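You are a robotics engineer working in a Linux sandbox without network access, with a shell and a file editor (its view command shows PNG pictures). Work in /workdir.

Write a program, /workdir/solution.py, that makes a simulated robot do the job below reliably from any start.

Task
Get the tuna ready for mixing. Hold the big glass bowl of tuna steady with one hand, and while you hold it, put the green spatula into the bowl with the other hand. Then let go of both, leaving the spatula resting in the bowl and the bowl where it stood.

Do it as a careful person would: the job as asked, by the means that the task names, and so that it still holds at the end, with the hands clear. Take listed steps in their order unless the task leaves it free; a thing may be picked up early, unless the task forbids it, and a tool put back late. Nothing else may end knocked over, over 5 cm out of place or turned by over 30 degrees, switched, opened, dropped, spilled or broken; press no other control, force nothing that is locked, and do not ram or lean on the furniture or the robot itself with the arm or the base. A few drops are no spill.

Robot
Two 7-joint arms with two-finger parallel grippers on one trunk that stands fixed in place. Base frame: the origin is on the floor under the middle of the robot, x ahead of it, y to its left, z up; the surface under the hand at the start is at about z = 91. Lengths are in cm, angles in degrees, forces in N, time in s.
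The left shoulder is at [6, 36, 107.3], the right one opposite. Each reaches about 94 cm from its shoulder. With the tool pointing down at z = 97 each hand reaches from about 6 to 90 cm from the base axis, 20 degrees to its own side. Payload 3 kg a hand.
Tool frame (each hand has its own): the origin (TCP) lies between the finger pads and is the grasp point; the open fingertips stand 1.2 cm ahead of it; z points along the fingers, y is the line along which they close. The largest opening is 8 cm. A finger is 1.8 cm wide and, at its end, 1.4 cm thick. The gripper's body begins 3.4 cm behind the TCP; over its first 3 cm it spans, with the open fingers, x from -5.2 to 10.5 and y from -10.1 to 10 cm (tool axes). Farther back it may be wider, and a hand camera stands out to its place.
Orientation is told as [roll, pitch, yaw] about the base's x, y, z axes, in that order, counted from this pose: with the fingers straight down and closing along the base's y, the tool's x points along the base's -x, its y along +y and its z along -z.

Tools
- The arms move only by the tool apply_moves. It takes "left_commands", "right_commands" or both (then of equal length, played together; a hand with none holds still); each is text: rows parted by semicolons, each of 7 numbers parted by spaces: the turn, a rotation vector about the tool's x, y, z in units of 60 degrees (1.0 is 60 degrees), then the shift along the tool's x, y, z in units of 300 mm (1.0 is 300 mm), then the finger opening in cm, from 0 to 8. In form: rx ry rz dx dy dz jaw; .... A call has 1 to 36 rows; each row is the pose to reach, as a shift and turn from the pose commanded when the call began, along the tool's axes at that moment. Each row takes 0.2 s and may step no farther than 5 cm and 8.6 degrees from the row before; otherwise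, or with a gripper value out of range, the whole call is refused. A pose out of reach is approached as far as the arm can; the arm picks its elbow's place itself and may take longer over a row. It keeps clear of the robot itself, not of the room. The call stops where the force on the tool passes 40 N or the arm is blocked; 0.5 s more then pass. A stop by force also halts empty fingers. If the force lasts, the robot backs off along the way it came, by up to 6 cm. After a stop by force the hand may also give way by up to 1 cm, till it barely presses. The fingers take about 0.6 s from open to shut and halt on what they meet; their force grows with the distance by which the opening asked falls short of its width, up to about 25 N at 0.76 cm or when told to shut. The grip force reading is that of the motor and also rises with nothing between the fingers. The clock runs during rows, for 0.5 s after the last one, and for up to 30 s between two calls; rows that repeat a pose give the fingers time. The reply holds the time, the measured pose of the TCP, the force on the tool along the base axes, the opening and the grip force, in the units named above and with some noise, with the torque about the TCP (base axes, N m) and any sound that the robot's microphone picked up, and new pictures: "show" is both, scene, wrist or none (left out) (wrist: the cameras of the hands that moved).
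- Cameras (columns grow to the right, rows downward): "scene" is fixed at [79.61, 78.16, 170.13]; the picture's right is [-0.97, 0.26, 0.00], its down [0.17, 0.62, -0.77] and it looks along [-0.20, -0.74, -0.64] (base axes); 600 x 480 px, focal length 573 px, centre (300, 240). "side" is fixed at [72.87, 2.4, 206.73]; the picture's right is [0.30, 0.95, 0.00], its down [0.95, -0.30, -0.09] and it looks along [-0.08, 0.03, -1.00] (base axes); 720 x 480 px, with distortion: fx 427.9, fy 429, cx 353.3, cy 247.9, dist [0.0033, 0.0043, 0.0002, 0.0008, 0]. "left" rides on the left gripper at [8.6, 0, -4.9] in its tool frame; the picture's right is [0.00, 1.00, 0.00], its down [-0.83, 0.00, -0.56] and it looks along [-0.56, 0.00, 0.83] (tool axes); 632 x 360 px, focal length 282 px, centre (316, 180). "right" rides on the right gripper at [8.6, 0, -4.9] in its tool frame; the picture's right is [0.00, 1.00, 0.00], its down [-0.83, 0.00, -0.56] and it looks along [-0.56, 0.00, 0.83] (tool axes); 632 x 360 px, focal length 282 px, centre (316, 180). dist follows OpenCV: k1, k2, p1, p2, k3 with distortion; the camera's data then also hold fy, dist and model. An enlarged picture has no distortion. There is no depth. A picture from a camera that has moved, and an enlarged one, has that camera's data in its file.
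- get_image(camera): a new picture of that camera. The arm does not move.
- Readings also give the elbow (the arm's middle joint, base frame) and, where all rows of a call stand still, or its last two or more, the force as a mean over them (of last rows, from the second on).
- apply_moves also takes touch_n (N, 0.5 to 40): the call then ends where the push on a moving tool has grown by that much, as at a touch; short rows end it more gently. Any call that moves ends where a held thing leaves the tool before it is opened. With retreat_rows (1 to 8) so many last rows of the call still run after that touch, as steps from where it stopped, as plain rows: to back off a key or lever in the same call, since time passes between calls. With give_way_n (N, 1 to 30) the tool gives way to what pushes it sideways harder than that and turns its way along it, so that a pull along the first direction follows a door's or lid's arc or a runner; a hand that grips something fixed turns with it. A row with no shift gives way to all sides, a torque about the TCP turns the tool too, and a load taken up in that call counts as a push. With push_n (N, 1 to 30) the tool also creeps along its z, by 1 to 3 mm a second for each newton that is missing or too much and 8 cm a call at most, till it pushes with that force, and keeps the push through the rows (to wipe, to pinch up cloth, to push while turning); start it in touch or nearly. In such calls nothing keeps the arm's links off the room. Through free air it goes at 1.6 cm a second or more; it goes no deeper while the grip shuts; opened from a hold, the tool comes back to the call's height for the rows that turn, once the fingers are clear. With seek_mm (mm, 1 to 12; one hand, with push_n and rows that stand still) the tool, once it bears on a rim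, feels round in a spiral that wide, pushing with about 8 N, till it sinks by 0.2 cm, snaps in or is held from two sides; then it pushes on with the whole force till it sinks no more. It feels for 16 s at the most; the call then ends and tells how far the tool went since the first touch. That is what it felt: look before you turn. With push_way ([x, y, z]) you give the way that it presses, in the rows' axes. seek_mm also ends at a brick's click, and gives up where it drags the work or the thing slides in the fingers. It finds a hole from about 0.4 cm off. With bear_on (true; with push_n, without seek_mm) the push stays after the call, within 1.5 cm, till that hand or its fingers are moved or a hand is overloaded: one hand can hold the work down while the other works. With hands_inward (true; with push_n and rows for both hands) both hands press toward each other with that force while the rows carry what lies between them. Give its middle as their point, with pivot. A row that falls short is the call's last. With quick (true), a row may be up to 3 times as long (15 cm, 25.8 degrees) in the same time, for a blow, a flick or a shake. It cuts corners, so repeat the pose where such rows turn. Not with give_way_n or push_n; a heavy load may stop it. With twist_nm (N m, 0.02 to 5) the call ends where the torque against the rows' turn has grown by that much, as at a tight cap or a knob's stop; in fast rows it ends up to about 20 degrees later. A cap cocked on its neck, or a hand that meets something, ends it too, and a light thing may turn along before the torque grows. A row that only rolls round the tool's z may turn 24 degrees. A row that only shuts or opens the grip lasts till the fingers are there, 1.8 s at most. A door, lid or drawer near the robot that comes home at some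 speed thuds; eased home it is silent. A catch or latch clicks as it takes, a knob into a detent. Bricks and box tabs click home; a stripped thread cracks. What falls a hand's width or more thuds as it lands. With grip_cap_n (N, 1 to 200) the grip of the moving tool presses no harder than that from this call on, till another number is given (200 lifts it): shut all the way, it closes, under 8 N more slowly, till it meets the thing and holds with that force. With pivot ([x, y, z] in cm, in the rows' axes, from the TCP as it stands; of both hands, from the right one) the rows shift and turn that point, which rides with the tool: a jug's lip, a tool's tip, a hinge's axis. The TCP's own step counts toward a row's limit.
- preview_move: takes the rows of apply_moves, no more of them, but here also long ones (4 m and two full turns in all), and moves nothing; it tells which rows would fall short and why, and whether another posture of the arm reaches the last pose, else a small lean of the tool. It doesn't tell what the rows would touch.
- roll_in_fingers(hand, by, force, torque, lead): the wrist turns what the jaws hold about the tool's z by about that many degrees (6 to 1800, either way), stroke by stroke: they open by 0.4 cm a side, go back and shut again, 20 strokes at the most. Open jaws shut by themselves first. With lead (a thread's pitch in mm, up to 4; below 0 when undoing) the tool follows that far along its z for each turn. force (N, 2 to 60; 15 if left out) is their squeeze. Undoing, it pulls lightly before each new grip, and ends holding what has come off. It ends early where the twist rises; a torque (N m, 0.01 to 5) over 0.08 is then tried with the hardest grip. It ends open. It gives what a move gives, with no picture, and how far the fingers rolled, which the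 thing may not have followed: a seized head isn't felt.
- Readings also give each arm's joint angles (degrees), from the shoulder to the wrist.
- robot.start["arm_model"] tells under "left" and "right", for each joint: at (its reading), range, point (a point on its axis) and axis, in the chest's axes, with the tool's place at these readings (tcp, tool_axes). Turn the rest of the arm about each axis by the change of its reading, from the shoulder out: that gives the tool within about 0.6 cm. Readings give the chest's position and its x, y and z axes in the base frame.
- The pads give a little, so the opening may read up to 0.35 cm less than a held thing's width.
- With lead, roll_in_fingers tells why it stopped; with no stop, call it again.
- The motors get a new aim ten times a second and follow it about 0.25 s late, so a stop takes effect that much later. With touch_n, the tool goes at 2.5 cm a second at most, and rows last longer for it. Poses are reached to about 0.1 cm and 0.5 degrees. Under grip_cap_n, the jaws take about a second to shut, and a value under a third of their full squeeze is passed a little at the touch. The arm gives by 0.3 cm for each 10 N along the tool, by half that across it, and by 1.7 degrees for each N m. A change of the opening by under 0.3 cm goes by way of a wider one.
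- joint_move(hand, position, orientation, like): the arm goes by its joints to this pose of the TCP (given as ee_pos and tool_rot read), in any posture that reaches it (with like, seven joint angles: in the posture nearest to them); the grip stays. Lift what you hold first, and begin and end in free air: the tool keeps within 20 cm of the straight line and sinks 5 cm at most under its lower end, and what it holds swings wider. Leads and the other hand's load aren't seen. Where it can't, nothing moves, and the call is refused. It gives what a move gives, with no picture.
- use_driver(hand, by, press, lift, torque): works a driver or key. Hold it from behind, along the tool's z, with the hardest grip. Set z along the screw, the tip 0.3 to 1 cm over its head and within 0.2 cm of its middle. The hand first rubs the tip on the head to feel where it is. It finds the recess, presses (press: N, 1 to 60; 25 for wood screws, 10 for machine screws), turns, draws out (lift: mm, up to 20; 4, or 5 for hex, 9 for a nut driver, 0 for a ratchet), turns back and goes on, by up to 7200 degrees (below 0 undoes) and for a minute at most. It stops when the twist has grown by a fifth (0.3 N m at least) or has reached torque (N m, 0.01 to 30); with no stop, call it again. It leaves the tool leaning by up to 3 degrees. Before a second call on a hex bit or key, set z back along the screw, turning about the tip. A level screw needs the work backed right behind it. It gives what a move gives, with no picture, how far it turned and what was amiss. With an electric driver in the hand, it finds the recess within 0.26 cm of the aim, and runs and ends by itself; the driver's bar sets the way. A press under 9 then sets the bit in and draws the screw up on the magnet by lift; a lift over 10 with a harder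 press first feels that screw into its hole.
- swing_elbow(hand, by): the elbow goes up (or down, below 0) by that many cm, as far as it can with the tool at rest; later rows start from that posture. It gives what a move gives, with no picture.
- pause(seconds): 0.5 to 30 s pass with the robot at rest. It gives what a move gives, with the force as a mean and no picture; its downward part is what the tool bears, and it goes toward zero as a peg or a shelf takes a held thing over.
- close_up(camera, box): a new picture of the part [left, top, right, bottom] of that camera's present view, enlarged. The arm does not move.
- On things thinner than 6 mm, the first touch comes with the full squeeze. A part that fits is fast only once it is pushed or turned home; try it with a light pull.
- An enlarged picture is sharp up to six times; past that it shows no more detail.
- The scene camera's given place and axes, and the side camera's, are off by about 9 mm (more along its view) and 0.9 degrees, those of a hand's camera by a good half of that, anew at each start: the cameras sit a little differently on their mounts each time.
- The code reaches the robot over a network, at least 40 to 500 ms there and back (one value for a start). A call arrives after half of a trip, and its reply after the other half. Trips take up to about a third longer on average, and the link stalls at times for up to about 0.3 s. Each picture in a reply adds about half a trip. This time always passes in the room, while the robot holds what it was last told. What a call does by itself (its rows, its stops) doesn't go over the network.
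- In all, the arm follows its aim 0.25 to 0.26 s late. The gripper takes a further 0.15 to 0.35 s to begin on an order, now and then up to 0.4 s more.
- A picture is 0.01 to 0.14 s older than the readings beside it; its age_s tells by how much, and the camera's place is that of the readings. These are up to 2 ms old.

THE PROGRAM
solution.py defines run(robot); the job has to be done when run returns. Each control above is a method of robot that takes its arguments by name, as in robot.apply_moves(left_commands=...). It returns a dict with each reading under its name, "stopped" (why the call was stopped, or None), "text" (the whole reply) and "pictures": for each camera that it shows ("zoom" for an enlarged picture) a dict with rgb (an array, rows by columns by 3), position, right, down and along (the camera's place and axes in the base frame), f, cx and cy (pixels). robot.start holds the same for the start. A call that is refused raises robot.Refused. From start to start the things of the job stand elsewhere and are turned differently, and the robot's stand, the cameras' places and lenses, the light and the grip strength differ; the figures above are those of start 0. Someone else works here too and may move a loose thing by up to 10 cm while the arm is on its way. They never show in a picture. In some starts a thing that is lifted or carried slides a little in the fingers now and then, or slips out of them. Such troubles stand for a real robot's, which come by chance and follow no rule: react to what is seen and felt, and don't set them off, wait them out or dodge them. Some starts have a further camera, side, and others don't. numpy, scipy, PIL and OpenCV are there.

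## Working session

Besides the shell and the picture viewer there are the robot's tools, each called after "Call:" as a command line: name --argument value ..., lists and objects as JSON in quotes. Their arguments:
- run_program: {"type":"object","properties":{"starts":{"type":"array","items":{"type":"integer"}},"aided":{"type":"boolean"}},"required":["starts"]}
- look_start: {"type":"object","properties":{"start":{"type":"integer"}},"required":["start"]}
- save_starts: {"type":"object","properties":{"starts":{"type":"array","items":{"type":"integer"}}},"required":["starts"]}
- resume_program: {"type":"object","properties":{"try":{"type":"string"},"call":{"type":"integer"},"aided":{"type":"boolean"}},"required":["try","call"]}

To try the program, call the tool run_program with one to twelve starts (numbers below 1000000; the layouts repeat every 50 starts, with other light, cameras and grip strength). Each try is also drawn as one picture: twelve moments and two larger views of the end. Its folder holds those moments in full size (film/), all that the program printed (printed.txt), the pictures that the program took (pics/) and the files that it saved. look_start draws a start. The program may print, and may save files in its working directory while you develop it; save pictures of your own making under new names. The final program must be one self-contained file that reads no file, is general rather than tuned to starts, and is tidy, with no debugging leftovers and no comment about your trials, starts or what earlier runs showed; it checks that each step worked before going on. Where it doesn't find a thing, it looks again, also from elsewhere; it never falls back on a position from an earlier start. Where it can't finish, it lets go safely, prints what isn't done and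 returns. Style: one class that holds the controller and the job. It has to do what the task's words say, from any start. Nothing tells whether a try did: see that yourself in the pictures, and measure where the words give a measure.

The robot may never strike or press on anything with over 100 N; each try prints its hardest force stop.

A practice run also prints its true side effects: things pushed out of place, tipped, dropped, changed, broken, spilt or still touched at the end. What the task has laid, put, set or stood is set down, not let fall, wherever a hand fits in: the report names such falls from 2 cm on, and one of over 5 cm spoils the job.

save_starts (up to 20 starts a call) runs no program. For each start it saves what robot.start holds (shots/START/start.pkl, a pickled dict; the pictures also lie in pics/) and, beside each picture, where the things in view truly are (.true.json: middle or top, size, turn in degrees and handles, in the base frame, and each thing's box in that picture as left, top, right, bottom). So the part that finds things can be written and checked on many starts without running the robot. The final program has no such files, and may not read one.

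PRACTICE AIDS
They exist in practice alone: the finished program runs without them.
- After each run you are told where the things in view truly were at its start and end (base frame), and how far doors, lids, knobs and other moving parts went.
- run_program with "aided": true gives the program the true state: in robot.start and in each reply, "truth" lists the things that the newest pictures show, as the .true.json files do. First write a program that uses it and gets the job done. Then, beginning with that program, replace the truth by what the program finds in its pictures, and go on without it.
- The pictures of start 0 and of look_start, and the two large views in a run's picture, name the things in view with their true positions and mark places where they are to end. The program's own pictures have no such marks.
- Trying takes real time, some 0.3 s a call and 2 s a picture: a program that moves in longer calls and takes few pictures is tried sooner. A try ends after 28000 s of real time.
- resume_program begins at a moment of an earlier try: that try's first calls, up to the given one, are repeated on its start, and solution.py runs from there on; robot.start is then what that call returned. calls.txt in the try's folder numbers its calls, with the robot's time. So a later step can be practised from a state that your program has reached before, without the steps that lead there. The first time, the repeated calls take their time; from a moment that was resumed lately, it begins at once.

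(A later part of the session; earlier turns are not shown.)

```bash
cd /workdir/dev && ls -la && cat build.sh && cat part1.py
```

```text
total 1016
drwxr-xr-x 4 agent agent   4096 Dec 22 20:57 .
drwxr-xr-x 9 agent agent   4096 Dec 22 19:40 ..
-rw-r--r-- 1 agent agent   2693 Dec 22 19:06 base.py
-rwxr-xr-x 1 agent agent    221 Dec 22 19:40 build.sh
drwxr-xr-x 2 agent agent   4096 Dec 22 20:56 cases
-rw-r--r-- 1 agent agent   1355 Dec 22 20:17 collect.py
-rw-r--r-- 1 agent agent   1785 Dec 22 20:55 collect2.py
-rw-r--r-- 1 agent agent    747 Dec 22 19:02 common.py
-rw-r--r-- 1 agent agent   3441 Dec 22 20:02 debug.py
-rw-r--r-- 1 agent agent   2168 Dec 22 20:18 fit_shape.py
-rw-r--r-- 1 agent agent   1088 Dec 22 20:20 fit_shape2.py
-rw-r--r-- 1 agent agent   2313 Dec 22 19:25 geo.py
drwxr-xr-x 2 agent agent   4096 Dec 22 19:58 old
-rw-r--r-- 1 agent agent  20294 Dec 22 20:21 part1.py
-rw-r--r-- 1 agent agent  34186 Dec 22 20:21 part2.py
-rw-r--r-- 1 agent agent 810401 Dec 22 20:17 shape_data.pkl
-rw-r--r-- 1 agent agent  54480 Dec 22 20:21 sol.py
-rw-r--r-- 1 agent agent    978 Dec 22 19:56 t_bare.py
-rw-r--r-- 1 agent agent   1039 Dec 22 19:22 t_cal.py
-rw-r--r-- 1 agent agent   1784 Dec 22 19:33 t_col.py
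-rw-r--r-- 1 agent agent    901 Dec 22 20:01 t_dbg.py
-rw-r--r-- 1 agent agent   2427 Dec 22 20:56 t_fit.py
-rw-r--r-- 1 agent agent   1387 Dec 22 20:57 t_fit2.py
-rw-r--r-- 1 agent agent   1716 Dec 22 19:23 t_hand.py
-rw-r--r-- 1 agent agent   1448 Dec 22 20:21 t_per.py
-rw-r--r-- 1 agent agent   2127 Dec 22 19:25 t_plan.py
-rw-r--r-- 1 agent agent    852 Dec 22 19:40 t_plan2.py
-rw-r--r-- 1 agent agent    952 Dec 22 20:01 t_plan3.py
-rw-r--r-- 1 agent agent   1332 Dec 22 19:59 t_roll.py
-rw-r--r-- 1 agent agent    440 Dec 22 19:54 t_tab.py
-rw-r--r-- 1 agent agent   4008 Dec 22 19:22 vis.py
-rw-r--r-- 1 agent agent    885 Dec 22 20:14 x_shape.py
#!/bin/sh
cd /workdir/dev
if [ "$1" = final ]; then cat part1.py part2.py > ../solution.py; else cat part1.py part2.py debug.py $2 > ../solution.py; fi
cat part1.py part2.py > sol.py; python3 -m py_compile ../solution.py
"""Hold the bowl of tuna with one hand and lay the spatula in it with the other.

Lengths are in cm and angles in degrees. A pose is a 4 x 4 matrix in the base
frame. A hand's pose has its origin at the TCP, z up the wrist and x away from
the hand's camera, so that no rotation means fingers straight down. The
spatula's pose has its origin in its middle and x toward the blade. The bowl is
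told by the x and y of its centre.
"""
import itertools
from types import SimpleNamespace

import cv2
import numpy as np
from scipy.spatial.transform import Rotation

# The robot.
HANDS = ("left", "right")
OTHER = {"left": "right", "right": "left"}
SIDE = {"left": 1, "right": -1}
SHOULDER = {hand: np.array([6.0, 36.0 * SIDE[hand], 107.3]) for hand in HANDS}
TOOL_AXES = np.diag([-1.0, 1.0, -1.0])
# Gripper body, camera and wrist as balls in the hand's frame: x, y, z, radius.
HAND_BALLS = np.array(
    [(0, y, 5.8, 3.0) for y in (-7.6, -4, 0, 4, 7.6)]
    + [(0, -7.6, 8.6, 2.8), (0, 7.6, 8.6, 2.8), (3.5, 0, 5.2, 2.2), (-9.3, 0, 5.9, 2.1),
       (-5.5, 0, 8.5, 1.3), (0, 0, 12, 4.8), (0, 0, 17, 5), (0, 0, 23, 5.5), (0, 0, 28, 5)])

# The counter and the bowl.
COUNTER = 91.0
WORKSPACE = np.array([(20.0, -80.0), (120.0, 80.0)])
MAP_STEP = 0.25
RIM_RADIUS = 12.1
RIM_TOP = COUNTER + 10.6
WALL_SLOPE = 14.0
RIM_SHOWS = 1.1         # least score of a rim that is really there

# The spatula, as a plate; its outline is its half width at distances from its middle.
HALF_LENGTH = 13.95
HALF_THICKNESS = 0.55
OUTLINE = np.array([(-13.8, 0.25), (-13.55, 0.68), (-13.1, 0.92), (-8.9, 0.99), (-5.8, 0.92), (0, 0.65),
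                    (3.6, 0.71), (4.6, 1.2), (5.55, 2.29), (6.8, 2.55), (13.1, 2.52), (13.5, 1.85)])
EDGE_RADIUS = 0.15
CORNERS = np.array([(x, side * half, 0) for side in (1, -1) for x, half in OUTLINE[::side]])
INNER_POINTS = np.array([
    (x, y, 0.0)
    for x in np.linspace(-13.5, 13.2, 46)
    for half in [np.interp(x, *OUTLINE.T) - 0.3]
    for y in np.linspace(-half, half, int(2.9 * half) + 2)])
AGREES = 0.86           # least share of the green outlines that a right pose explains

# Grips on the spatula, with what they cost: the distance from the blade's tip, and
# the hand's tilt toward the handle's end with its turn about itself.
GRIP_PLACES = {23: 0, 20.5: 2.5, 25.5: 4, 16: 0, 12: 1}
GRIP_TILTS = {(20, 0): 0, (10, 0): 0.6, (0, 0): 1.2, (-15, 0): 3,
              (20, 180): 1.2, (35, 180): 2, (5, 180): 2, (-15, 180): 4}
DETOUR_COST = 20        # of a grip that serves only to lay the spatula aside

FINGERS_TO_RIM = 3.5    # how far outside the rim the fingers let the handle go
DEPTH = (16.0, 19.5)    # least and usual length of spatula inside the rim
CARRY_HEIGHT = 13.0     # over the counter, to pass above all that stands on it
OPEN = 6.0              # finger openings: on the way in, and what they read on the two things
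RIM_WIDTH = (0.25, 1.3)
HANDLE_WIDTH = (0.6, 2.7)
ATTEMPTS = 10


# ---------------------------------------------------------------- geometry

def pose(x=0.0, y=0.0, z=0.0, yaw=0.0, pitch=0.0, roll=0.0):
    matrix = np.eye(4)
    matrix[:3, :3] = Rotation.from_euler("ZYX", [yaw, pitch, roll], degrees=True).as_matrix()
    matrix[:3, 3] = x, y, z
    return matrix


def angles(matrix):
    """Yaw, pitch and roll of a pose."""
    return Rotation.from_matrix(matrix[:3, :3]).as_euler("ZYX", degrees=True)


def raised(matrix, height):
    return pose(z=height) @ matrix


def carried(matrix, points):
    """Points given in the frame of a pose (or of many poses), in the base frame."""
    return points @ np.swapaxes(matrix[..., :3, :3], -1, -2) + matrix[..., None, :3, 3]


def along(matrix, *distances):
    """Points on a pose's x axis."""
    return carried(matrix, np.outer(distances, [1, 0, 0]))


def difference(a, b):
    """Distance and angle between two poses."""
    turn = Rotation.from_matrix(a[:3, :3].T @ b[:3, :3]).magnitude()
    return np.linalg.norm(a[:3, 3] - b[:3, 3]), np.degrees(turn)


def wrapped(angle):
    return (angle + 180) % 360 - 180


def lack(value, wanted):
    return np.maximum(0, wanted - value)


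def robust_fit(residuals, spread, scales, noise, start=None):
    """Gauss-Newton fit of values expected within `spread` of zero.

    Residuals beyond each of `scales` in turn lose their weight. Values with no
    spread stay at zero.
    """
    spread = np.asarray(spread, float)
    free = spread > 0
    x = np.zeros(len(spread)) if start is None else np.array(start, float)
    for scale in scales:
        error = residuals(x)
        slopes = np.stack([(residuals(x + 0.01 * step) - error) / 0.01
                           for step in np.eye(len(x))[free]], axis=1)
        weight = (noise * (1 + (error / scale) ** 2)) ** -2.0
        prior = spread[free] ** -2.0
        x[free] -= np.linalg.solve(slopes.T @ (slopes * weight[:, None]) + np.diag(prior),
                                   slopes.T @ (weight * error) + prior * x[free])
    return x


# ---------------------------------------------------------------- pictures

def make_view(camera, picture):
    """An undistorted, white-balanced picture with its camera and colour masks."""
    focal = np.array([picture["f"], picture.get("fy", picture["f"])], float)
    centre = np.array([picture["cx"], picture["cy"]], float) - 0.5
    rgb = np.ascontiguousarray(picture["rgb"])
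    if picture.get("dist") is not None:
        lens = np.array([[focal[0], 0, centre[0]], [0, focal[1], centre[1]], [0, 0, 1]])
        rgb = cv2.undistort(rgb, lens, np.asarray(picture["dist"], float))
    given = np.eye(4)
    given[:3] = np.array([picture[key] for key in ("right", "down", "along", "position")]).T

    pixels = rgb[::3, ::3].reshape(-1, 3).astype(float) + 1
    duller = np.ptp(pixels, axis=1) / pixels.max(axis=1)
    grey = np.median(pixels[duller <= np.percentile(duller, 70)], axis=0)
    rgb = cv2.GaussianBlur((rgb * (150 / grey)).astype(np.float32), (0, 0), 0.5)
    hue, saturation, value = cv2.split(cv2.cvtColor(rgb, cv2.COLOR_RGB2HSV))
    green = ((hue > 84) & (hue < 120) & (saturation > 0.3) & (value > 45)).astype(np.uint8)
    green = cv2.morphologyEx(green, cv2.MORPH_OPEN, np.ones((2, 2), np.uint8), anchor=(0, 0)) & green
    outlines = [line[:, 0].astype(float) for line in
                cv2.findContours(green, cv2.RETR_EXTERNAL, cv2.CHAIN_APPROX_NONE)[0]
                if cv2.contourArea(line) > 25]
    green = cv2.fillPoly(np.zeros_like(green), [line.astype(np.int32) for line in outlines], 1)
    size = np.array(rgb.shape[1::-1])
    outlines = [line[((line > 1) & (line < size - 2)).all(axis=1)] for line in outlines]
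    inside, outside = (cv2.distanceTransform(mask, cv2.DIST_L2, 5) for mask in (green, 1 - green))
    tuna = (hue > 10) & (hue < 36) & (saturation > 0.27) & (saturation < 0.66) & (value > 75)
    return SimpleNamespace(
        camera=camera, given=given, pose=given, focal=focal, centre=centre,
        size=size, grey=rgb.mean(axis=2), tuna=tuna.astype(np.float32),
        outlines=[line for line in outlines if len(line) > 8], to_green=np.minimum(outside, 1e3) - inside)


def project(view, points):
    """Pixels and depths of points."""
    local = (points - view.pose[:3, 3]) @ view.pose[:3, :3]
    depth = np.maximum(local[..., 2], 0.5)
    return view.centre + view.focal * local[..., :2] / depth[..., None], depth


def on_level(view, pixels, height, camera_pose=None):
    """Where the rays through pixels meet a level plane."""
    matrix = view.pose if camera_pose is None else camera_pose
    rays = np.insert((pixels - view.centre) / view.focal, 2, 1.0, axis=-1) @ matrix[:3, :3].T
    return matrix[:3, 3] + rays * ((height - matrix[2, 3]) / np.minimum(rays[..., 2:], -1e-3))


def sample(view, image, points):
    """Values of an image at a 2-D array of points, and which of them are in the picture."""
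    pixels, depth = project(view, points)
    seen = ((pixels > 1) & (pixels < view.size - 2)).all(axis=-1) & (depth > 1)
    pixels = np.where(seen[..., None], pixels, 0).astype(np.float32)
    return cv2.remap(image, pixels, None, cv2.INTER_LINEAR) * seen, seen


def level_grid(height, step):
    """Points that cover the arms' workspace at one height."""
    x, y = np.meshgrid(*(np.arange(*ends, step) for ends in WORKSPACE.T), indexing="ij")
    return np.stack([x, y, np.full_like(x, height)], axis=-1)


def counter_pattern(view):
    """The counter's speckles as this view would show them from straight above."""
    grid = level_grid(COUNTER, MAP_STEP)
    flat, seen = sample(view, view.grey, grid)
    rays = view.pose[:3, 3] - grid
    seen &= rays[..., 2] > 0.35 * np.linalg.norm(rays, axis=-1)
    seen = cv2.erode(seen.astype(np.uint8), np.ones((9, 9), np.uint8)) > 0
    speckles = (cv2.GaussianBlur(flat, (0, 0), 1) - cv2.GaussianBlur(flat, (0, 0), 4)) * seen
    return SimpleNamespace(speckles=speckles, seen=seen, pixels=project(view, grid)[0])


def match_patterns(a, b, half=14, search=18):
    """Pixel pairs (rows of four numbers) at which two patterns show the same spot."""
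    wide = half + search
    pairs = []
    for i, j in itertools.product(*(range(wide, size - wide, 20) for size in a.seen.shape)):
        patch = np.s_[i - half:i + half + 1, j - half:j + half + 1]
        if not (a.seen[patch].all() and b.seen[patch].all()) or a.speckles[patch].std() < 3:
            continue
        score = cv2.matchTemplate(b.speckles[i - wide:i + wide + 1, j - wide:j + wide + 1],
                                  a.speckles[patch], cv2.TM_CCOEFF_NORMED)
        k, m = np.unravel_index(score.argmax(), score.shape)
        if score[k, m] < 0.65 or min(k, m) == 0 or max(k, m) == 2 * search:
            continue
        down, across = ((line[2] - line[0]) / (2 * (2 * line[1] - line[0] - line[2]) + 1e-9)
                        for line in (score[k - 1:k + 2, m], score[k, m - 1:m + 2]))
        row, column = i + k - search, j + m - search
        here = b.pixels[row, column]
        there = (here + down * (b.pixels[row + 1, column] - here)
                 + across * (b.pixels[row, column + 1] - here))
        pairs.append([*a.pixels[i, j], *there])
    return np.array(pairs).reshape(-1, 4)


def fit_mounts(mounts, matches):
    """Corrections of the cameras' poses that make all views agree on the counter."""
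    cameras = list(mounts)

    def disagreement(values):
        fix = {camera: pose(*row) for camera, row in zip(cameras, values.reshape(-1, 6))}
        return np.concatenate([
            (on_level(a, pairs[:, :2], COUNTER, a.given @ fix[a.camera])
             - on_level(b, pairs[:, 2:], COUNTER, b.given @ fix[b.camera]))[:, :2].ravel()
            for a, b, pairs in matches])

    spread = np.repeat([0.33 if camera in HANDS else 0.65 for camera in cameras], 6)
    values = robust_fit(disagreement, spread, (2, 1, 0.5, 0.25, 0.15, 0.1, 0.1), 0.2,
                        np.concatenate(list(mounts.values())))
    return dict(zip(cameras, values.reshape(-1, 6)))


def counter_map(views, spatula):
    """Maps of the distance to the things on the counter, and to the end of its bare part.

    The counter is bare where two views show the same speckles, or the spatula.
    """
    patterns = [counter_pattern(view) for view in views]
    bare, compared = np.zeros((2, *patterns[0].seen.shape), bool)
    for a, b in itertools.combinations(patterns, 2):
        both, first, second = (cv2.blur(x.speckles * y.speckles, (13, 13))
                               for x, y in ((a, b), (a, a), (b, b)))
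        compared |= a.seen & b.seen
        bare |= a.seen & b.seen & (both > 0.7 * np.sqrt((first + 4) * (second + 4)))
    grid = level_grid(COUNTER, MAP_STEP)
    for centre in carried(spatula, INNER_POINTS[::6]):
        bare |= np.linalg.norm(grid - centre, axis=-1) < 3
    bare = cv2.medianBlur(bare.astype(np.uint8), 11) > 0
    past_edge = np.cumsum(bare, axis=0) * MAP_STEP > 12
    things = compared & past_edge & ~bare
    to_things, to_end = (MAP_STEP * cv2.distanceTransform(free.astype(np.uint8), cv2.DIST_L2, 5)
                         for free in (~things, bare))
    return SimpleNamespace(to_things=to_things, to_end=to_end)


def read_map(values, points):
    cells = np.clip((points[..., :2] - WORKSPACE[0]) / MAP_STEP, 0, np.array(values.shape) - 1).astype(int)
    return values[cells[..., 0], cells[..., 1]]


# ---------------------------------------------------------------- finding the bowl

def rim_scores(views, centres):
    """For each centre, how dark a line the views show along the rim's bead there."""
    around = np.linspace(0, 2 * np.pi, 120, endpoint=False)
    outward = np.stack([np.cos(around), np.sin(around), 0 * around], axis=-1)
    bead = np.insert(centres, 2, RIM_TOP - 0.3, axis=1)[:, None] + (RIM_RADIUS + 0.03) * outward
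    total, count = np.zeros(len(centres)), np.zeros(len(centres))
    for view in views:
        across = np.cross(np.cross([0, 0, 1], outward), bead.mean(axis=0) - view.pose[:3, 3])
        across /= np.linalg.norm(across, axis=-1, keepdims=True)
        values, seen = zip(*(sample(view, view.grey, bead + offset * across)
                             for offset in (-0.5, -0.14, 0.14, 0.5)))
        ridge = 1 - (values[1] + values[2] + 20) / (values[0] + values[3] + 20)
        seen = np.all(seen, axis=0)
        total += (np.clip(ridge, -0.5, 1) * seen).sum(axis=1)
        count += seen.sum(axis=1)
    return total / np.sqrt(np.maximum(count, 60))


def fit_bowl(views, guess, within):
    """The centre near a guess at which the rim shows best, and how well it shows."""
    centre = np.asarray(guess, float)
    for extent, step in ((within, 0.25), (0.3, 0.06)):
        shifts = np.arange(-extent, extent + 1e-6, step)
        centres = centre + np.array(list(itertools.product(shifts, shifts)))
        scores = rim_scores(views, centres)
        centre = centres[scores.argmax()]
    return centre, scores.max()


def search_bowl(views):
    """The centre of the clearest rim round a heap of tuna, or None."""
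    grid = level_grid(COUNTER + 4, 0.5)
    heap = sum(sample(view, view.tuna, grid)[0] for view in views)
    heap = cv2.blur(heap, (23, 23))
    fits = []
    for _ in range(3):
        peak = np.unravel_index(heap.argmax(), heap.shape)
        if heap[peak] < 0.3:
            break
        fits.append(fit_bowl(views, grid[peak][:2], 4.5))
        heap[np.linalg.norm(grid - grid[peak], axis=-1) < 14] = 0
    centre, score = max(fits, key=lambda fit: fit[1], default=(None, 0))
    return centre if score > RIM_SHOWS else None


# ---------------------------------------------------------------- finding the spatula

def outline_misfit(view, spatula, pixels):
    """How far (cm) the rays through green outline pixels pass outside the spatula's edge."""
    camera = np.linalg.inv(spatula) @ view.pose
    eye = camera[:3, 3]
    rays = np.insert((pixels - view.centre) / view.focal, 2, 1.0, axis=1) @ camera[:3, :3].T
    rays /= np.linalg.norm(rays, axis=1, keepdims=True)
    starts, edges = CORNERS - eye, np.roll(CORNERS, -1, axis=0) - CORNERS
    ahead = rays @ edges.T
    shares = ((ahead * (rays @ starts.T) - (starts * edges).sum(axis=1))
              / ((edges ** 2).sum(axis=1) - ahead ** 2 + 1e-9))
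    nearest = starts + np.clip(shares, 0, 1)[..., None] * edges
    depths = (nearest * rays[:, None]).sum(axis=-1)
    gaps = np.linalg.norm(nearest - depths[..., None] * rays[:, None], axis=-1)
    hits = eye - rays * (eye[2] / (rays[:, 2:] + 1e-12))
    inside = abs(hits[:, 1]) < np.interp(hits[:, 0], *OUTLINE.T, 0, 0)
    half_pixel = 0.5 * depths[np.arange(len(rays)), gaps.argmin(axis=1)] / view.focal[0]
    return np.where(inside, -1, 1) * gaps.min(axis=1) + half_pixel - EDGE_RADIUS


def cover_misfit(view, spatula):
    """How far (cm) each of the spatula's inner points lies from the green."""
    centres, depth = project(view, carried(spatula, INNER_POINTS))
    nearest = np.clip(centres, 0, view.size - 1.001)
    column, row = nearest.astype(int).T
    right, down = (nearest % 1).T
    image = view.to_green
    distance = ((1 - down) * ((1 - right) * image[row, column] + right * image[row, column + 1])
                + down * ((1 - right) * image[row + 1, column] + right * image[row + 1, column + 1]))
    distance += np.linalg.norm(centres - nearest, axis=-1)
    return np.maximum(0, distance * depth / view.focal[0] + 0.2)


def thinned(pixels, count):
    return pixels[::len(pixels) // count + 1]


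def fit_spatula(views, guess, spread):
    """The pose near a guess that best explains the green in the views.

    `spread` gives the play in x, y, z, yaw, pitch and roll in the guess's frame.
    The result tells how much of the green it explains (`agreed`), how much of the
    spatula shows (`shown`), in how many views, and all of that in one (`support`).
    """
    used = []
    for view in views:
        near = [line for line in view.outlines
                if outline_misfit(view, guess, thinned(line, 30)).min() < 3]
        if near:
            used.append((view, thinned(np.vstack(near), 100)))
    if not used:
        return SimpleNamespace(pose=guess, agreed=0.0, shown=0.0, views=0, support=0.0)

    def misfit(change):
        moved = guess @ pose(*change)
        return np.concatenate([outline_misfit(view, moved, pixels) for view, pixels in used]
                              + [cover_misfit(view, moved)[::2] for view, _ in used])

    found = guess @ pose(*robust_fit(misfit, spread, (2, 1.5, 1, 0.7, 0.5, 0.4, 0.3, 0.3, 0.3), 0.5))
    explained = np.array([(outline_misfit(view, found, pixels) < 0.45).mean() for view, pixels in used])
    covered = np.array([cover_misfit(view, found) < 0.4 for view, _ in used])
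    shares = covered.mean(axis=1)
    return SimpleNamespace(pose=found, agreed=explained @ shares / max(shares.sum(), 1e-9),
                           shown=covered[explained > 0.8].any(axis=0).mean(),
                           views=int(((explained > 0.8) & (shares > 0.25)).sum()),
                           support=explained ** 2 @ shares)


def spatula_guesses(views):
    """Level poses that put the spatula along a green patch, likeliest first."""
    guesses = []
    for view in views:
        for line, height in itertools.product(sorted(view.outlines, key=len)[-3:], (0, 5, 10)):
            z = COUNTER + HALF_THICKNESS + height
            if view.pose[2, 3] < z + 2:
                continue
            points = on_level(view, line, z)[:, :2]
            middle = points.mean(axis=0)
            axis = np.linalg.svd(points - middle, full_matrices=False)[2][0]
            for way in (axis, -axis):
                extent = (points - middle) @ way
                if 5 < np.ptp(extent) < 45:
                    heading = np.degrees(np.arctan2(way[1], way[0]))
                    guesses += [pose(*(middle + shift * way), z, heading) for shift in
                                (extent.max() - HALF_LENGTH, extent.min() + HALF_LENGTH)]

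    def likelihood(guess):
        return sum(
            np.exp(-cover_misfit(view, guess)).mean()
            * max(np.exp(-abs(outline_misfit(view, guess, thinned(line, 40)))).mean()
                  for line in view.outlines)
            for view in views if view.outlines)

    return sorted(guesses, key=likelihood, reverse=True)


def laid_flat(spatula):
    return pose(*spatula[:2, 3], COUNTER + HALF_THICKNESS, angles(spatula)[0])


def lies_flat(spatula):
    return along(spatula, -13.5, 13.5)[:, 2].max() < COUNTER + 2.2


def search_spatula(views):
    """The spatula's pose, on the counter or on something, if two views agree on it; or None."""
    for guess in spatula_guesses(views)[:6]:
        rough = fit_spatula(views, guess, (5, 5, 3, 20, 15, 8))
        fits = []
        if rough.views < 2 or lies_flat(rough.pose):
            fits += [fit_spatula(views, laid_flat(guess if rough.views < 2 else rough.pose),
                                 (5, 5, 0, 20, 0, 0))]
        if rough.views and not lies_flat(rough.pose):
            fits += [fit_spatula(views, rough.pose @ pose(roll=roll), (3, 3, 3, 10, 10, 30))
                     for roll in (0, 60, 120)]
        best = max(fits, key=lambda fit: fit.support)
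        if best.agreed > AGREES and best.shown > 0.7 and best.views > 1:
            return best.pose
    return None
```

```bash
cd /workdir/dev && cat part2.py | head -420
```

```text
# ---------------------------------------------------------------- what the arms can do

def wrist(hand, poses):
    """Where the forearm ends."""
    up = poses[..., :3, 2]
    flange = poses[..., :3, 3] + 21 * up
    outward = flange - SHOULDER[hand]
    outward = outward - up * (outward * up).sum(axis=-1, keepdims=True)
    return flange - 8.8 * outward / np.linalg.norm(outward, axis=-1, keepdims=True)


def reach_margin(hand, poses):
    """How far the arm is from being stretched out or folded up."""
    distance = np.linalg.norm(wrist(hand, poses) - SHOULDER[hand], axis=-1)
    return np.minimum(71.9 - distance, distance - 22)


def easy_yaw(hand, poses):
    """The yaw at which the last joint would be in the middle of its range."""
    way = poses[..., :3, 3] - SHOULDER[hand]
    return np.degrees(np.arctan2(way[..., 1], way[..., 0])) - 45 * SIDE[hand]


def twist(hand, poses):
    """How far the last joint is from the middle of its range, which ends at 164."""
    return wrapped(np.degrees(np.arctan2(poses[..., 1, 0], poses[..., 0, 0])) - easy_yaw(hand, poses))


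def within_reach(hand, target):
    """The pose, shifted toward or away from the shoulder as far as the arm needs."""
    way = (target[:3, 3] - SHOULDER[hand]) * [1, 1, 0]
    way /= np.linalg.norm(way)
    options = np.array([pose(*(way * shift)) @ target for shift in sorted(range(-40, 20), key=abs)])
    return options[np.argmax(reach_margin(hand, options) > 2.5)]


def park_pose(hand):
    return pose(36, 56 * SIDE[hand], COUNTER + 35, -35 * SIDE[hand])


def arm_balls(hand, poses):
    """Centres and radii of balls that cover hand and forearm."""
    end = wrist(hand, poses)
    way = SHOULDER[hand] + [0, 0, 30] - end
    forearm = np.stack([end + way * length for length in (0, 8, 16, 24, 32)], axis=-2)
    return (np.concatenate([carried(poses, HAND_BALLS[:, :3]), forearm], axis=-2),
            np.r_[HAND_BALLS[:, 3], 7.5, 6.5, 6.5, 6.5, 6.5])


def spatula_balls(poses):
    """Centres and radii of a few balls that cover the spatula."""
    places = np.linspace(-12.5, 11.5, 9)
    return along(poses, *places), np.interp(places, *OUTLINE.T) + 0.5


def gap(a, b):
    """The least distance between two sets of balls."""
    distance = np.linalg.norm(a[0][..., :, None, :] - b[0][..., None, :, :], axis=-1)
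    return (distance - a[1][:, None] - b[1]).min(axis=(-1, -2))


def bowl_gap(bowl, balls):
    """The least distance between balls and the bowl's wall."""
    centres, radii = balls
    level = np.minimum(centres[..., 2], RIM_TOP - 0.3)
    wall = RIM_RADIUS - 0.05 * (RIM_TOP - level) ** 2
    outside = np.linalg.norm(centres[..., :2] - bowl, axis=-1) - wall
    return (np.hypot(outside, centres[..., 2] - level) - 0.35 - radii).min(axis=-1)


def column_gap(balls):
    """The least distance between balls and the columns that bear the shoulders."""
    centres, radii = balls
    return np.min([np.linalg.norm(centres[..., :2] - SHOULDER[hand][:2], axis=-1) - radii - 10
                   for hand in HANDS], axis=(0, -1))


def way_between(hand, start, goal, shares, start_yaw=None, about=(0, 0, 0), turn_shares=None):
    """Poses at shares of the way from start to goal.

    The point `about` of the hand goes straight, and the hand turns the way round
    that its last joint allows.
    """
    first, last = angles(start), angles(goal)
    first[0] = easy_yaw(hand, start) + twist(hand, start) if start_yaw is None else start_yaw
    short_way = first[0] + wrapped(last[0] - first[0])
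    stays_near = abs(short_way - first[0]) < 30 and abs(short_way - easy_yaw(hand, goal)) < 200
    last[0] = short_way if stays_near else easy_yaw(hand, goal) + twist(hand, goal)
    turn_shares = shares if turn_shares is None else turn_shares
    poses = np.tile(np.eye(4), (len(shares), 1, 1))
    poses[:, :3, :3] = Rotation.from_euler(
        "ZYX", first + np.outer(turn_shares, last - first), degrees=True).as_matrix()
    about = np.asarray(about, float)
    here, there = (matrix[:3, :3] @ about + matrix[:3, 3] for matrix in (start, goal))
    poses[:, :3, 3] = here + np.outer(shares, there - here) - poses[:, :3, :3] @ about
    return poses


# ---------------------------------------------------------------- places

def hold_pose(bowl, around, flip, lean):
    """A hand that pinches the rim, `around` degrees round the bowl."""
    return (pose(*bowl, RIM_TOP - 0.6, around + 90) @ pose(y=0.1 - RIM_RADIUS, roll=WALL_SLOPE)
            @ pose(yaw=flip, pitch=lean))


def grip_pose(at, tilt, flip):
    """A hand in the spatula's frame, its fingertips just over the spatula's underside."""
    fingertips = 1.2 * np.cos(np.radians(tilt)) + 0.9 * abs(np.sin(np.radians(tilt)))
    return pose(HALF_LENGTH - at, 0, fingertips + 0.15 - HALF_THICKNESS, 0, -tilt) @ pose(yaw=flip)


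def rest_pose(bowl, around, slope, depth):
    """The spatula with its handle on the rim, `around` degrees round the bowl."""
    return (pose(*bowl, RIM_TOP, around + 180) @ pose(x=-RIM_RADIUS, pitch=slope)
            @ pose(x=depth - HALF_LENGTH, z=HALF_THICKNESS))


def upright(spatula):
    return pose(*spatula[:3, 3], *angles(spatula)[:2])


def over_bowl(bowl, spatula):
    """Whether an end of the spatula reaches well in over the rim."""
    ends = along(spatula, -12, -6, 0, 6, 12)
    return not lies_flat(spatula) and np.linalg.norm(ends[:, :2] - bowl, axis=1).min() < RIM_RADIUS - 3


def rests_in_bowl(bowl, spatula):
    """Whether the blade lies down in the bowl, with the spatula's weight well inside the rim."""
    blade, middle = along(spatula, 10, 0)
    return (np.linalg.norm(blade[:2] - bowl) < 8.5 and blade[2] < RIM_TOP - 2
            and np.linalg.norm(middle[:2] - bowl) < RIM_RADIUS - 1 and middle[2] > COUNTER + 4)


def before_bowl(bowl, spatula):
    """The spatula drawn back along itself till its blade is outside the rim, and well above it."""
    way = spatula[:2, 0] / np.linalg.norm(spatula[:2, 0])
    tip = spatula[:2, 3] + HALF_LENGTH * spatula[:2, 0]
    return raised(spatula @ pose(x=-max(0, (tip - bowl) @ way + RIM_RADIUS + 2)), 7)


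def beside_bowl(bowl, spatulas):
    """Spatula poses, shifted away from the bowl till no part is over it or under it."""
    centres, radii = spatula_balls(spatulas)
    offsets = centres[..., :2] - bowl
    away = spatulas[..., :2, 3] - bowl
    away = away / np.linalg.norm(away, axis=-1, keepdims=True)
    ahead = (offsets * away[..., None, :]).sum(axis=-1)
    chord = (RIM_RADIUS + 1 + radii) ** 2 - (offsets ** 2).sum(axis=-1) + ahead ** 2
    shift = np.where(chord > 0, lack(ahead, np.sqrt(abs(chord))), 0).max(axis=-1, keepdims=True)
    shifted = spatulas.copy()
    shifted[..., :2, 3] += shift * away
    return shifted


def lift_way(bowl, spatula):
    """The spatula where it lies, just free, and high enough to be carried."""
    lowest = along(spatula, -13.5, 13.5)[:, 2].min()
    if not over_bowl(bowl, spatula):
        free = beside_bowl(bowl, spatula)
    elif spatula[2, 0] < -0.2:
        return np.array([spatula, raised(spatula, 2.5), before_bowl(bowl, spatula)])
    else:
        free = spatula
    rise = lack(lowest, COUNTER + CARRY_HEIGHT)
    return np.array([spatula, raised(free, min(rise, 2.0)), raised(free, rise)])


# ---------------------------------------------------------------- planning

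def crowding(gaps):
    """The cost of two hands coming this near each other."""
    return np.where(gaps < 2, np.inf, lack(gaps, 6) / 2)


def strain(hand, bowl, poses, wanted_reach, wanted_room):
    """For each pose, the cost of coming near the arm's limits or the bowl; infinite if too near."""
    reach = np.minimum(reach_margin(hand, poses), reach_margin(hand, raised(poses, 3)))
    turn = 160 - abs(twist(hand, poses))
    room = bowl_gap(bowl, arm_balls(hand, poses))
    cost = lack(reach, wanted_reach) + lack(turn, 25) / 10 + 1.5 * lack(room, wanted_room)
    return np.where((reach > 0.8) & (turn > 0) & (room > 0.4 * wanted_room), cost, np.inf)


def possible(ways, poses, cost):
    keep = np.isfinite(cost)
    return SimpleNamespace(ways=ways[keep], poses=poses[keep], cost=cost[keep])


def hold_options(hand, bowl):
    """Ways for a hand to hold the rim, with their costs."""
    ways = np.array(list(itertools.product(
        SIDE[hand] * np.arange(70, 171, 10), (0, 180), (-20, -10, 0, 10, 20))))
    poses = np.array([hold_pose(bowl, *way) for way in ways])
    return possible(ways, poses, strain(hand, bowl, poses, 4, 1.2) + abs(ways[:, 2]) / 15)


def rest_options(hand, bowl, grip):
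    """Ways for a hand with this grip to lay the spatula in the bowl, with their costs."""
    depth = min(HALF_LENGTH - grip[0, 3] - FINGERS_TO_RIM, DEPTH[1])
    ways = np.array(list(itertools.product(SIDE[hand] * np.arange(90, 181, 10), (20, 16, 12, 8), [depth])))
    poses = np.array([rest_pose(bowl, *way) for way in ways]) @ grip
    cost = strain(hand, bowl, poses, 3, 2) + (20 - ways[:, 1]) / 5
    return possible(ways, poses, cost + (np.inf if depth < DEPTH[0] else 0))


def placings(hand, bowl, grip, hold):
    """Ways to lay the spatula in while the other hand holds the bowl; each further one is roomier."""
    rest = rest_options(hand, bowl, grip)
    centres, radii = arm_balls(OTHER[hand], hold.poses)
    gaps = gap((centres[:, None], radii), arm_balls(hand, rest.poses))
    costs = hold.cost[:, None] + rest.cost + crowding(gaps)
    found = []
    while np.isfinite(costs).any():
        i, j = np.unravel_index(costs.argmin(), costs.shape)
        found.append(SimpleNamespace(cost=costs[i, j], hold=hold.ways[i], rest=rest.ways[j]))
        costs[gaps < gaps[i, j] + 2] = np.inf
    return found


def grip_options(bowl, holds):
    """Each grip of the hands opposite `holds`, with what it costs to finish the job with it."""
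    options = []
    for holder, at, tilt in itertools.product(holds, GRIP_PLACES, GRIP_TILTS):
        hand, grip = OTHER[holder], grip_pose(at, *tilt)
        rest = min((way.cost for way in placings(hand, bowl, grip, holds[holder])), default=DETOUR_COST)
        options.append(SimpleNamespace(name=(hand, at, tilt), hand=hand, grip=grip,
                                       cost=GRIP_PLACES[at] + GRIP_TILTS[tilt] + rest))
    return sorted(options, key=lambda option: option.cost)


def taking_cost(hand, grip, way, bowl, counter, other_hand):
    """How awkward it is to take or leave the spatula along this way; infinite if impossible."""
    poses = way @ grip
    balls = centres, radii = arm_balls(hand, poses)
    heights = centres[0, :, 2] - radii - COUNTER
    if heights.min() < 0.5:
        return np.inf
    things = (read_map(counter.to_things, centres[0]) < radii + 1) & (heights < CARRY_HEIGHT - 4)
    others = gap(balls, arm_balls(OTHER[hand], other_hand)).min()
    return strain(hand, bowl, poses, 3, 2.5).max() + crowding(others) + 4 * things.any()


def aside_spots(hand, grip, spatula, bowl, counter, grips):
    """Spots on the bare counter at which one of `grips` takes the spatula well, best first."""
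    spots = []
    for x, y, heading in itertools.product(range(40, 71, 6), range(-30, 43, 6), range(0, 360, 30)):
        spot = pose(x, y, COUNTER + HALF_THICKNESS, heading)
        centres, radii = spatula_balls(spot)
        if (np.linalg.norm(centres[:, :2] - bowl, axis=1).min() < RIM_RADIUS + 6
                or (read_map(counter.to_end, centres) < radii + 2).any()):
            continue
        way = lift_way(bowl, spot)
        cost = taking_cost(hand, grip, way, bowl, counter, park_pose(OTHER[hand]))
        if np.isfinite(cost):
            shift, turn = difference(spatula, spot)
            after = min(option.cost + taking_cost(option.hand, option.grip, way, bowl, counter,
                                                  park_pose(OTHER[option.hand])) for option in grips)
            spots.append((cost + shift / 15 + turn / 90 + min(after, 2 * DETOUR_COST), spot))
    return [spot for _, spot in sorted(spots, key=lambda entry: entry[0])]


def carry_way(hand, grip, start, goal, bowl, other_hand, start_yaw):
    """Hand poses that carry the spatula round the bowl between two poses, with most room on the way.

    The spatula turns about its middle: on the way, or else first, midway or last.
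    """
    steps = np.linspace(0, 1, 33)
    held = np.linalg.inv(grip)
    other = arm_balls(OTHER[hand], other_hand)
    options = []
    for shares, turn_shares in ((steps, steps), *(
            (np.interp(steps, (0, at / 2, at / 2 + 0.5, 1), (0, at, at, 1)),
             np.clip(2 * steps - at, 0, 1)) for at in (0, 0.5, 1))):
        poses = way_between(hand, start @ grip, goal @ grip, shares, start_yaw, held[:3, 3], turn_shares)
        if not over_bowl(bowl, start):
            poses[1:-1] = beside_bowl(bowl, poses[1:-1] @ held) @ grip
        load = spatula_balls(poses @ held)
        room = min(gap(other, arm_balls(hand, poses)).min(), gap(other, load).min(),
                   column_gap(load).min(), 2 + 2 * reach_margin(hand, poses).min())
        options.append(SimpleNamespace(poses=poses, room=room))
    return max(options, key=lambda option: min(option.room, 6))


# ---------------------------------------------------------------- the job

class TunaJob:
    """Controls the robot. A step that finds it hasn't worked raises RuntimeError."""

    def __init__(self, robot):
        self.robot = robot
        self.readings = dict(robot.start)
        self.jaws = {hand: 8.0 for hand in HANDS}
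        self.mounts = {camera: np.zeros(6) for camera in robot.start["pictures"]}
        self.fixed_cameras = [camera for camera in self.mounts if camera not in HANDS]
        self.patterns = []
        self.matches = []
        self.bowl = None
        self.spatula = None     # where it lay when last seen out of the hand
        self.counter = None
        self.holder = None      # the hand on the bowl
        self.carrier = None     # the hand that has the spatula, and its pose in the spatula's frame
        self.grip = None
        self.grip_name = None
        self.grip_uses = 0      # how often the present grip was taken to the bowl
        self.snags = []         # names of the grips that didn't work out
        self.set_down = False   # whether the spatula was set down in the held bowl

    # ---- the job's steps

    def run(self):
        views = self.learn([make_view(*entry) for entry in self.robot.start["pictures"].items()])
        for _ in range(ATTEMPTS):
            try:
                self.attempt(views)
                print("Done: the spatula rests in the bowl and both hands are clear.")
                return
            except (RuntimeError, self.robot.Refused) as trouble:
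                print(f"Looking again: {trouble}")
            views = None
        self.give_up()

    def attempt(self, views):
        """Goes on to the end from whatever state things are in."""
        self.free_hands()
        self.survey(views or self.look())
        if not (self.set_down and rests_in_bowl(self.bowl, self.spatula)):
            self.set_down = False
            if self.carrier or not rests_in_bowl(self.bowl, self.spatula):
                self.release_bowl()
            if not self.carrier:
                self.pick_up(self.choose_grip())
            if not self.holder:
                self.get_ready()
            self.put_in_bowl()
        self.release_bowl()
        self.survey(self.look())
        if not rests_in_bowl(self.bowl, self.spatula):
            raise RuntimeError("the spatula doesn't lie well in the bowl")

    def choose_grip(self):
        """The best grip that an arm can get to; the bowl stays held if that leaves one."""
        spatula = upright(self.spatula)
        way = lift_way(self.bowl, spatula)
        if self.holder:
            way = way[:2]
            hold = possible(np.zeros((1, 3)), self.pose(self.holder)[None], np.zeros(1))
            options = grip_options(self.bowl, {self.holder: hold})
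            options = [option for option in options if option.cost < DETOUR_COST]
        else:
            options = grip_options(self.bowl, {hand: hold_options(hand, self.bowl) for hand in HANDS})
        for option in options:
            other = self.pose(self.holder) if self.holder else park_pose(OTHER[option.hand])
            option.cost += (taking_cost(option.hand, option.grip, way, self.bowl, self.counter, other)
                            + 4 * self.snags.count(option.name))
        for option in sorted(options, key=lambda option: option.cost)[:12]:
            hand, poses = option.hand, way @ option.grip
            steps = [] if self.holder else [(OTHER[hand], park_pose(OTHER[hand]))]
            steps += [(hand, step) for step in (self.spatula_outlook(hand, poses[0]), *poses)]
            if np.isfinite(option.cost) and self.can_follow(steps):
                return option
        self.release_bowl()
        raise RuntimeError("no hand can get at the spatula")

    def pick_up(self, option):
        """Takes the spatula, looking at it anew at each stage of the approach, and lifts it clear."""
        hand, grip, flat = option.hand, option.grip, lies_flat(self.spatula)
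        if not self.holder:
            self.park(OTHER[hand])
        self.move(hand, self.spatula_outlook(hand, upright(self.spatula) @ grip), jaw=OPEN)
        self.refine_spatula([hand, *self.fixed_cameras])
        self.snags.append(option.name)
        self.move(hand, raised(upright(self.spatula) @ grip, 8), speed=2.5)
        self.feel_way(hand, raised(upright(self.spatula) @ grip, 4))
        self.refine_spatula([hand] if flat else None)
        if flat:
            self.lower_to_counter(hand, self.spatula @ grip)
            self.refine_spatula([hand])
        else:
            self.feel_way(hand, raised(upright(self.spatula) @ grip, -0.4))
        self.set_jaws(hand, 0, rows=6)
        if not self.grips(hand, *HANDLE_WIDTH):
            raise RuntimeError("the fingers didn't close on the handle")
        self.grip_name, self.grip_uses = self.snags.pop(), 0
        self.carrier, self.grip = hand, np.linalg.inv(upright(self.spatula)) @ self.pose(hand)
        way = lift_way(self.bowl, upright(self.spatula)) @ self.grip
        self.move(hand, way[1], speed=1)
        self.check_grip([hand] if flat else None)
        if not self.holder:
            self.move(hand, way[2], speed=2)
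            self.check_grip([hand])

    def get_ready(self):
        """Brings the spatula before the bowl and takes hold of the bowl with the other hand."""
        hand, holder = self.carrier, OTHER[self.carrier]
        self.grip_uses += 1
        options = placings(hand, self.bowl, self.grip, hold_options(holder, self.bowl))
        for placing in options[:6] if self.grip_uses <= 3 else []:
            hold, rest = hold_pose(self.bowl, *placing.hold), rest_pose(self.bowl, *placing.rest)
            way = self.way_to(before_bowl(self.bowl, rest))
            if way.room > 2 and self.can_follow(
                    [(hand, step) for step in way.poses[8::8]]
                    + [(holder, self.bowl_outlook(holder, hold)), (holder, hold),
                       (hand, raised(rest, 2.5) @ self.grip), (hand, rest @ self.grip)]):
                self.follow(hand, way.poses, speed=2.5)
                self.take_hold(holder, placing.hold)
                return
        self.snags.append(self.grip_name)
        self.lay_aside()
        raise RuntimeError("the spatula had to be laid aside for another grip")

    def take_hold(self, hand, way):
        """Pinches the bowl's rim, looking at it anew at each stage of the approach."""
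        self.move(hand, self.bowl_outlook(hand, hold_pose(self.bowl, *way)), jaw=OPEN)
        self.refine_bowl([hand, *self.fixed_cameras])
        self.move(hand, hold_pose(self.bowl, *way) @ pose(z=4.5), speed=2.5)
```

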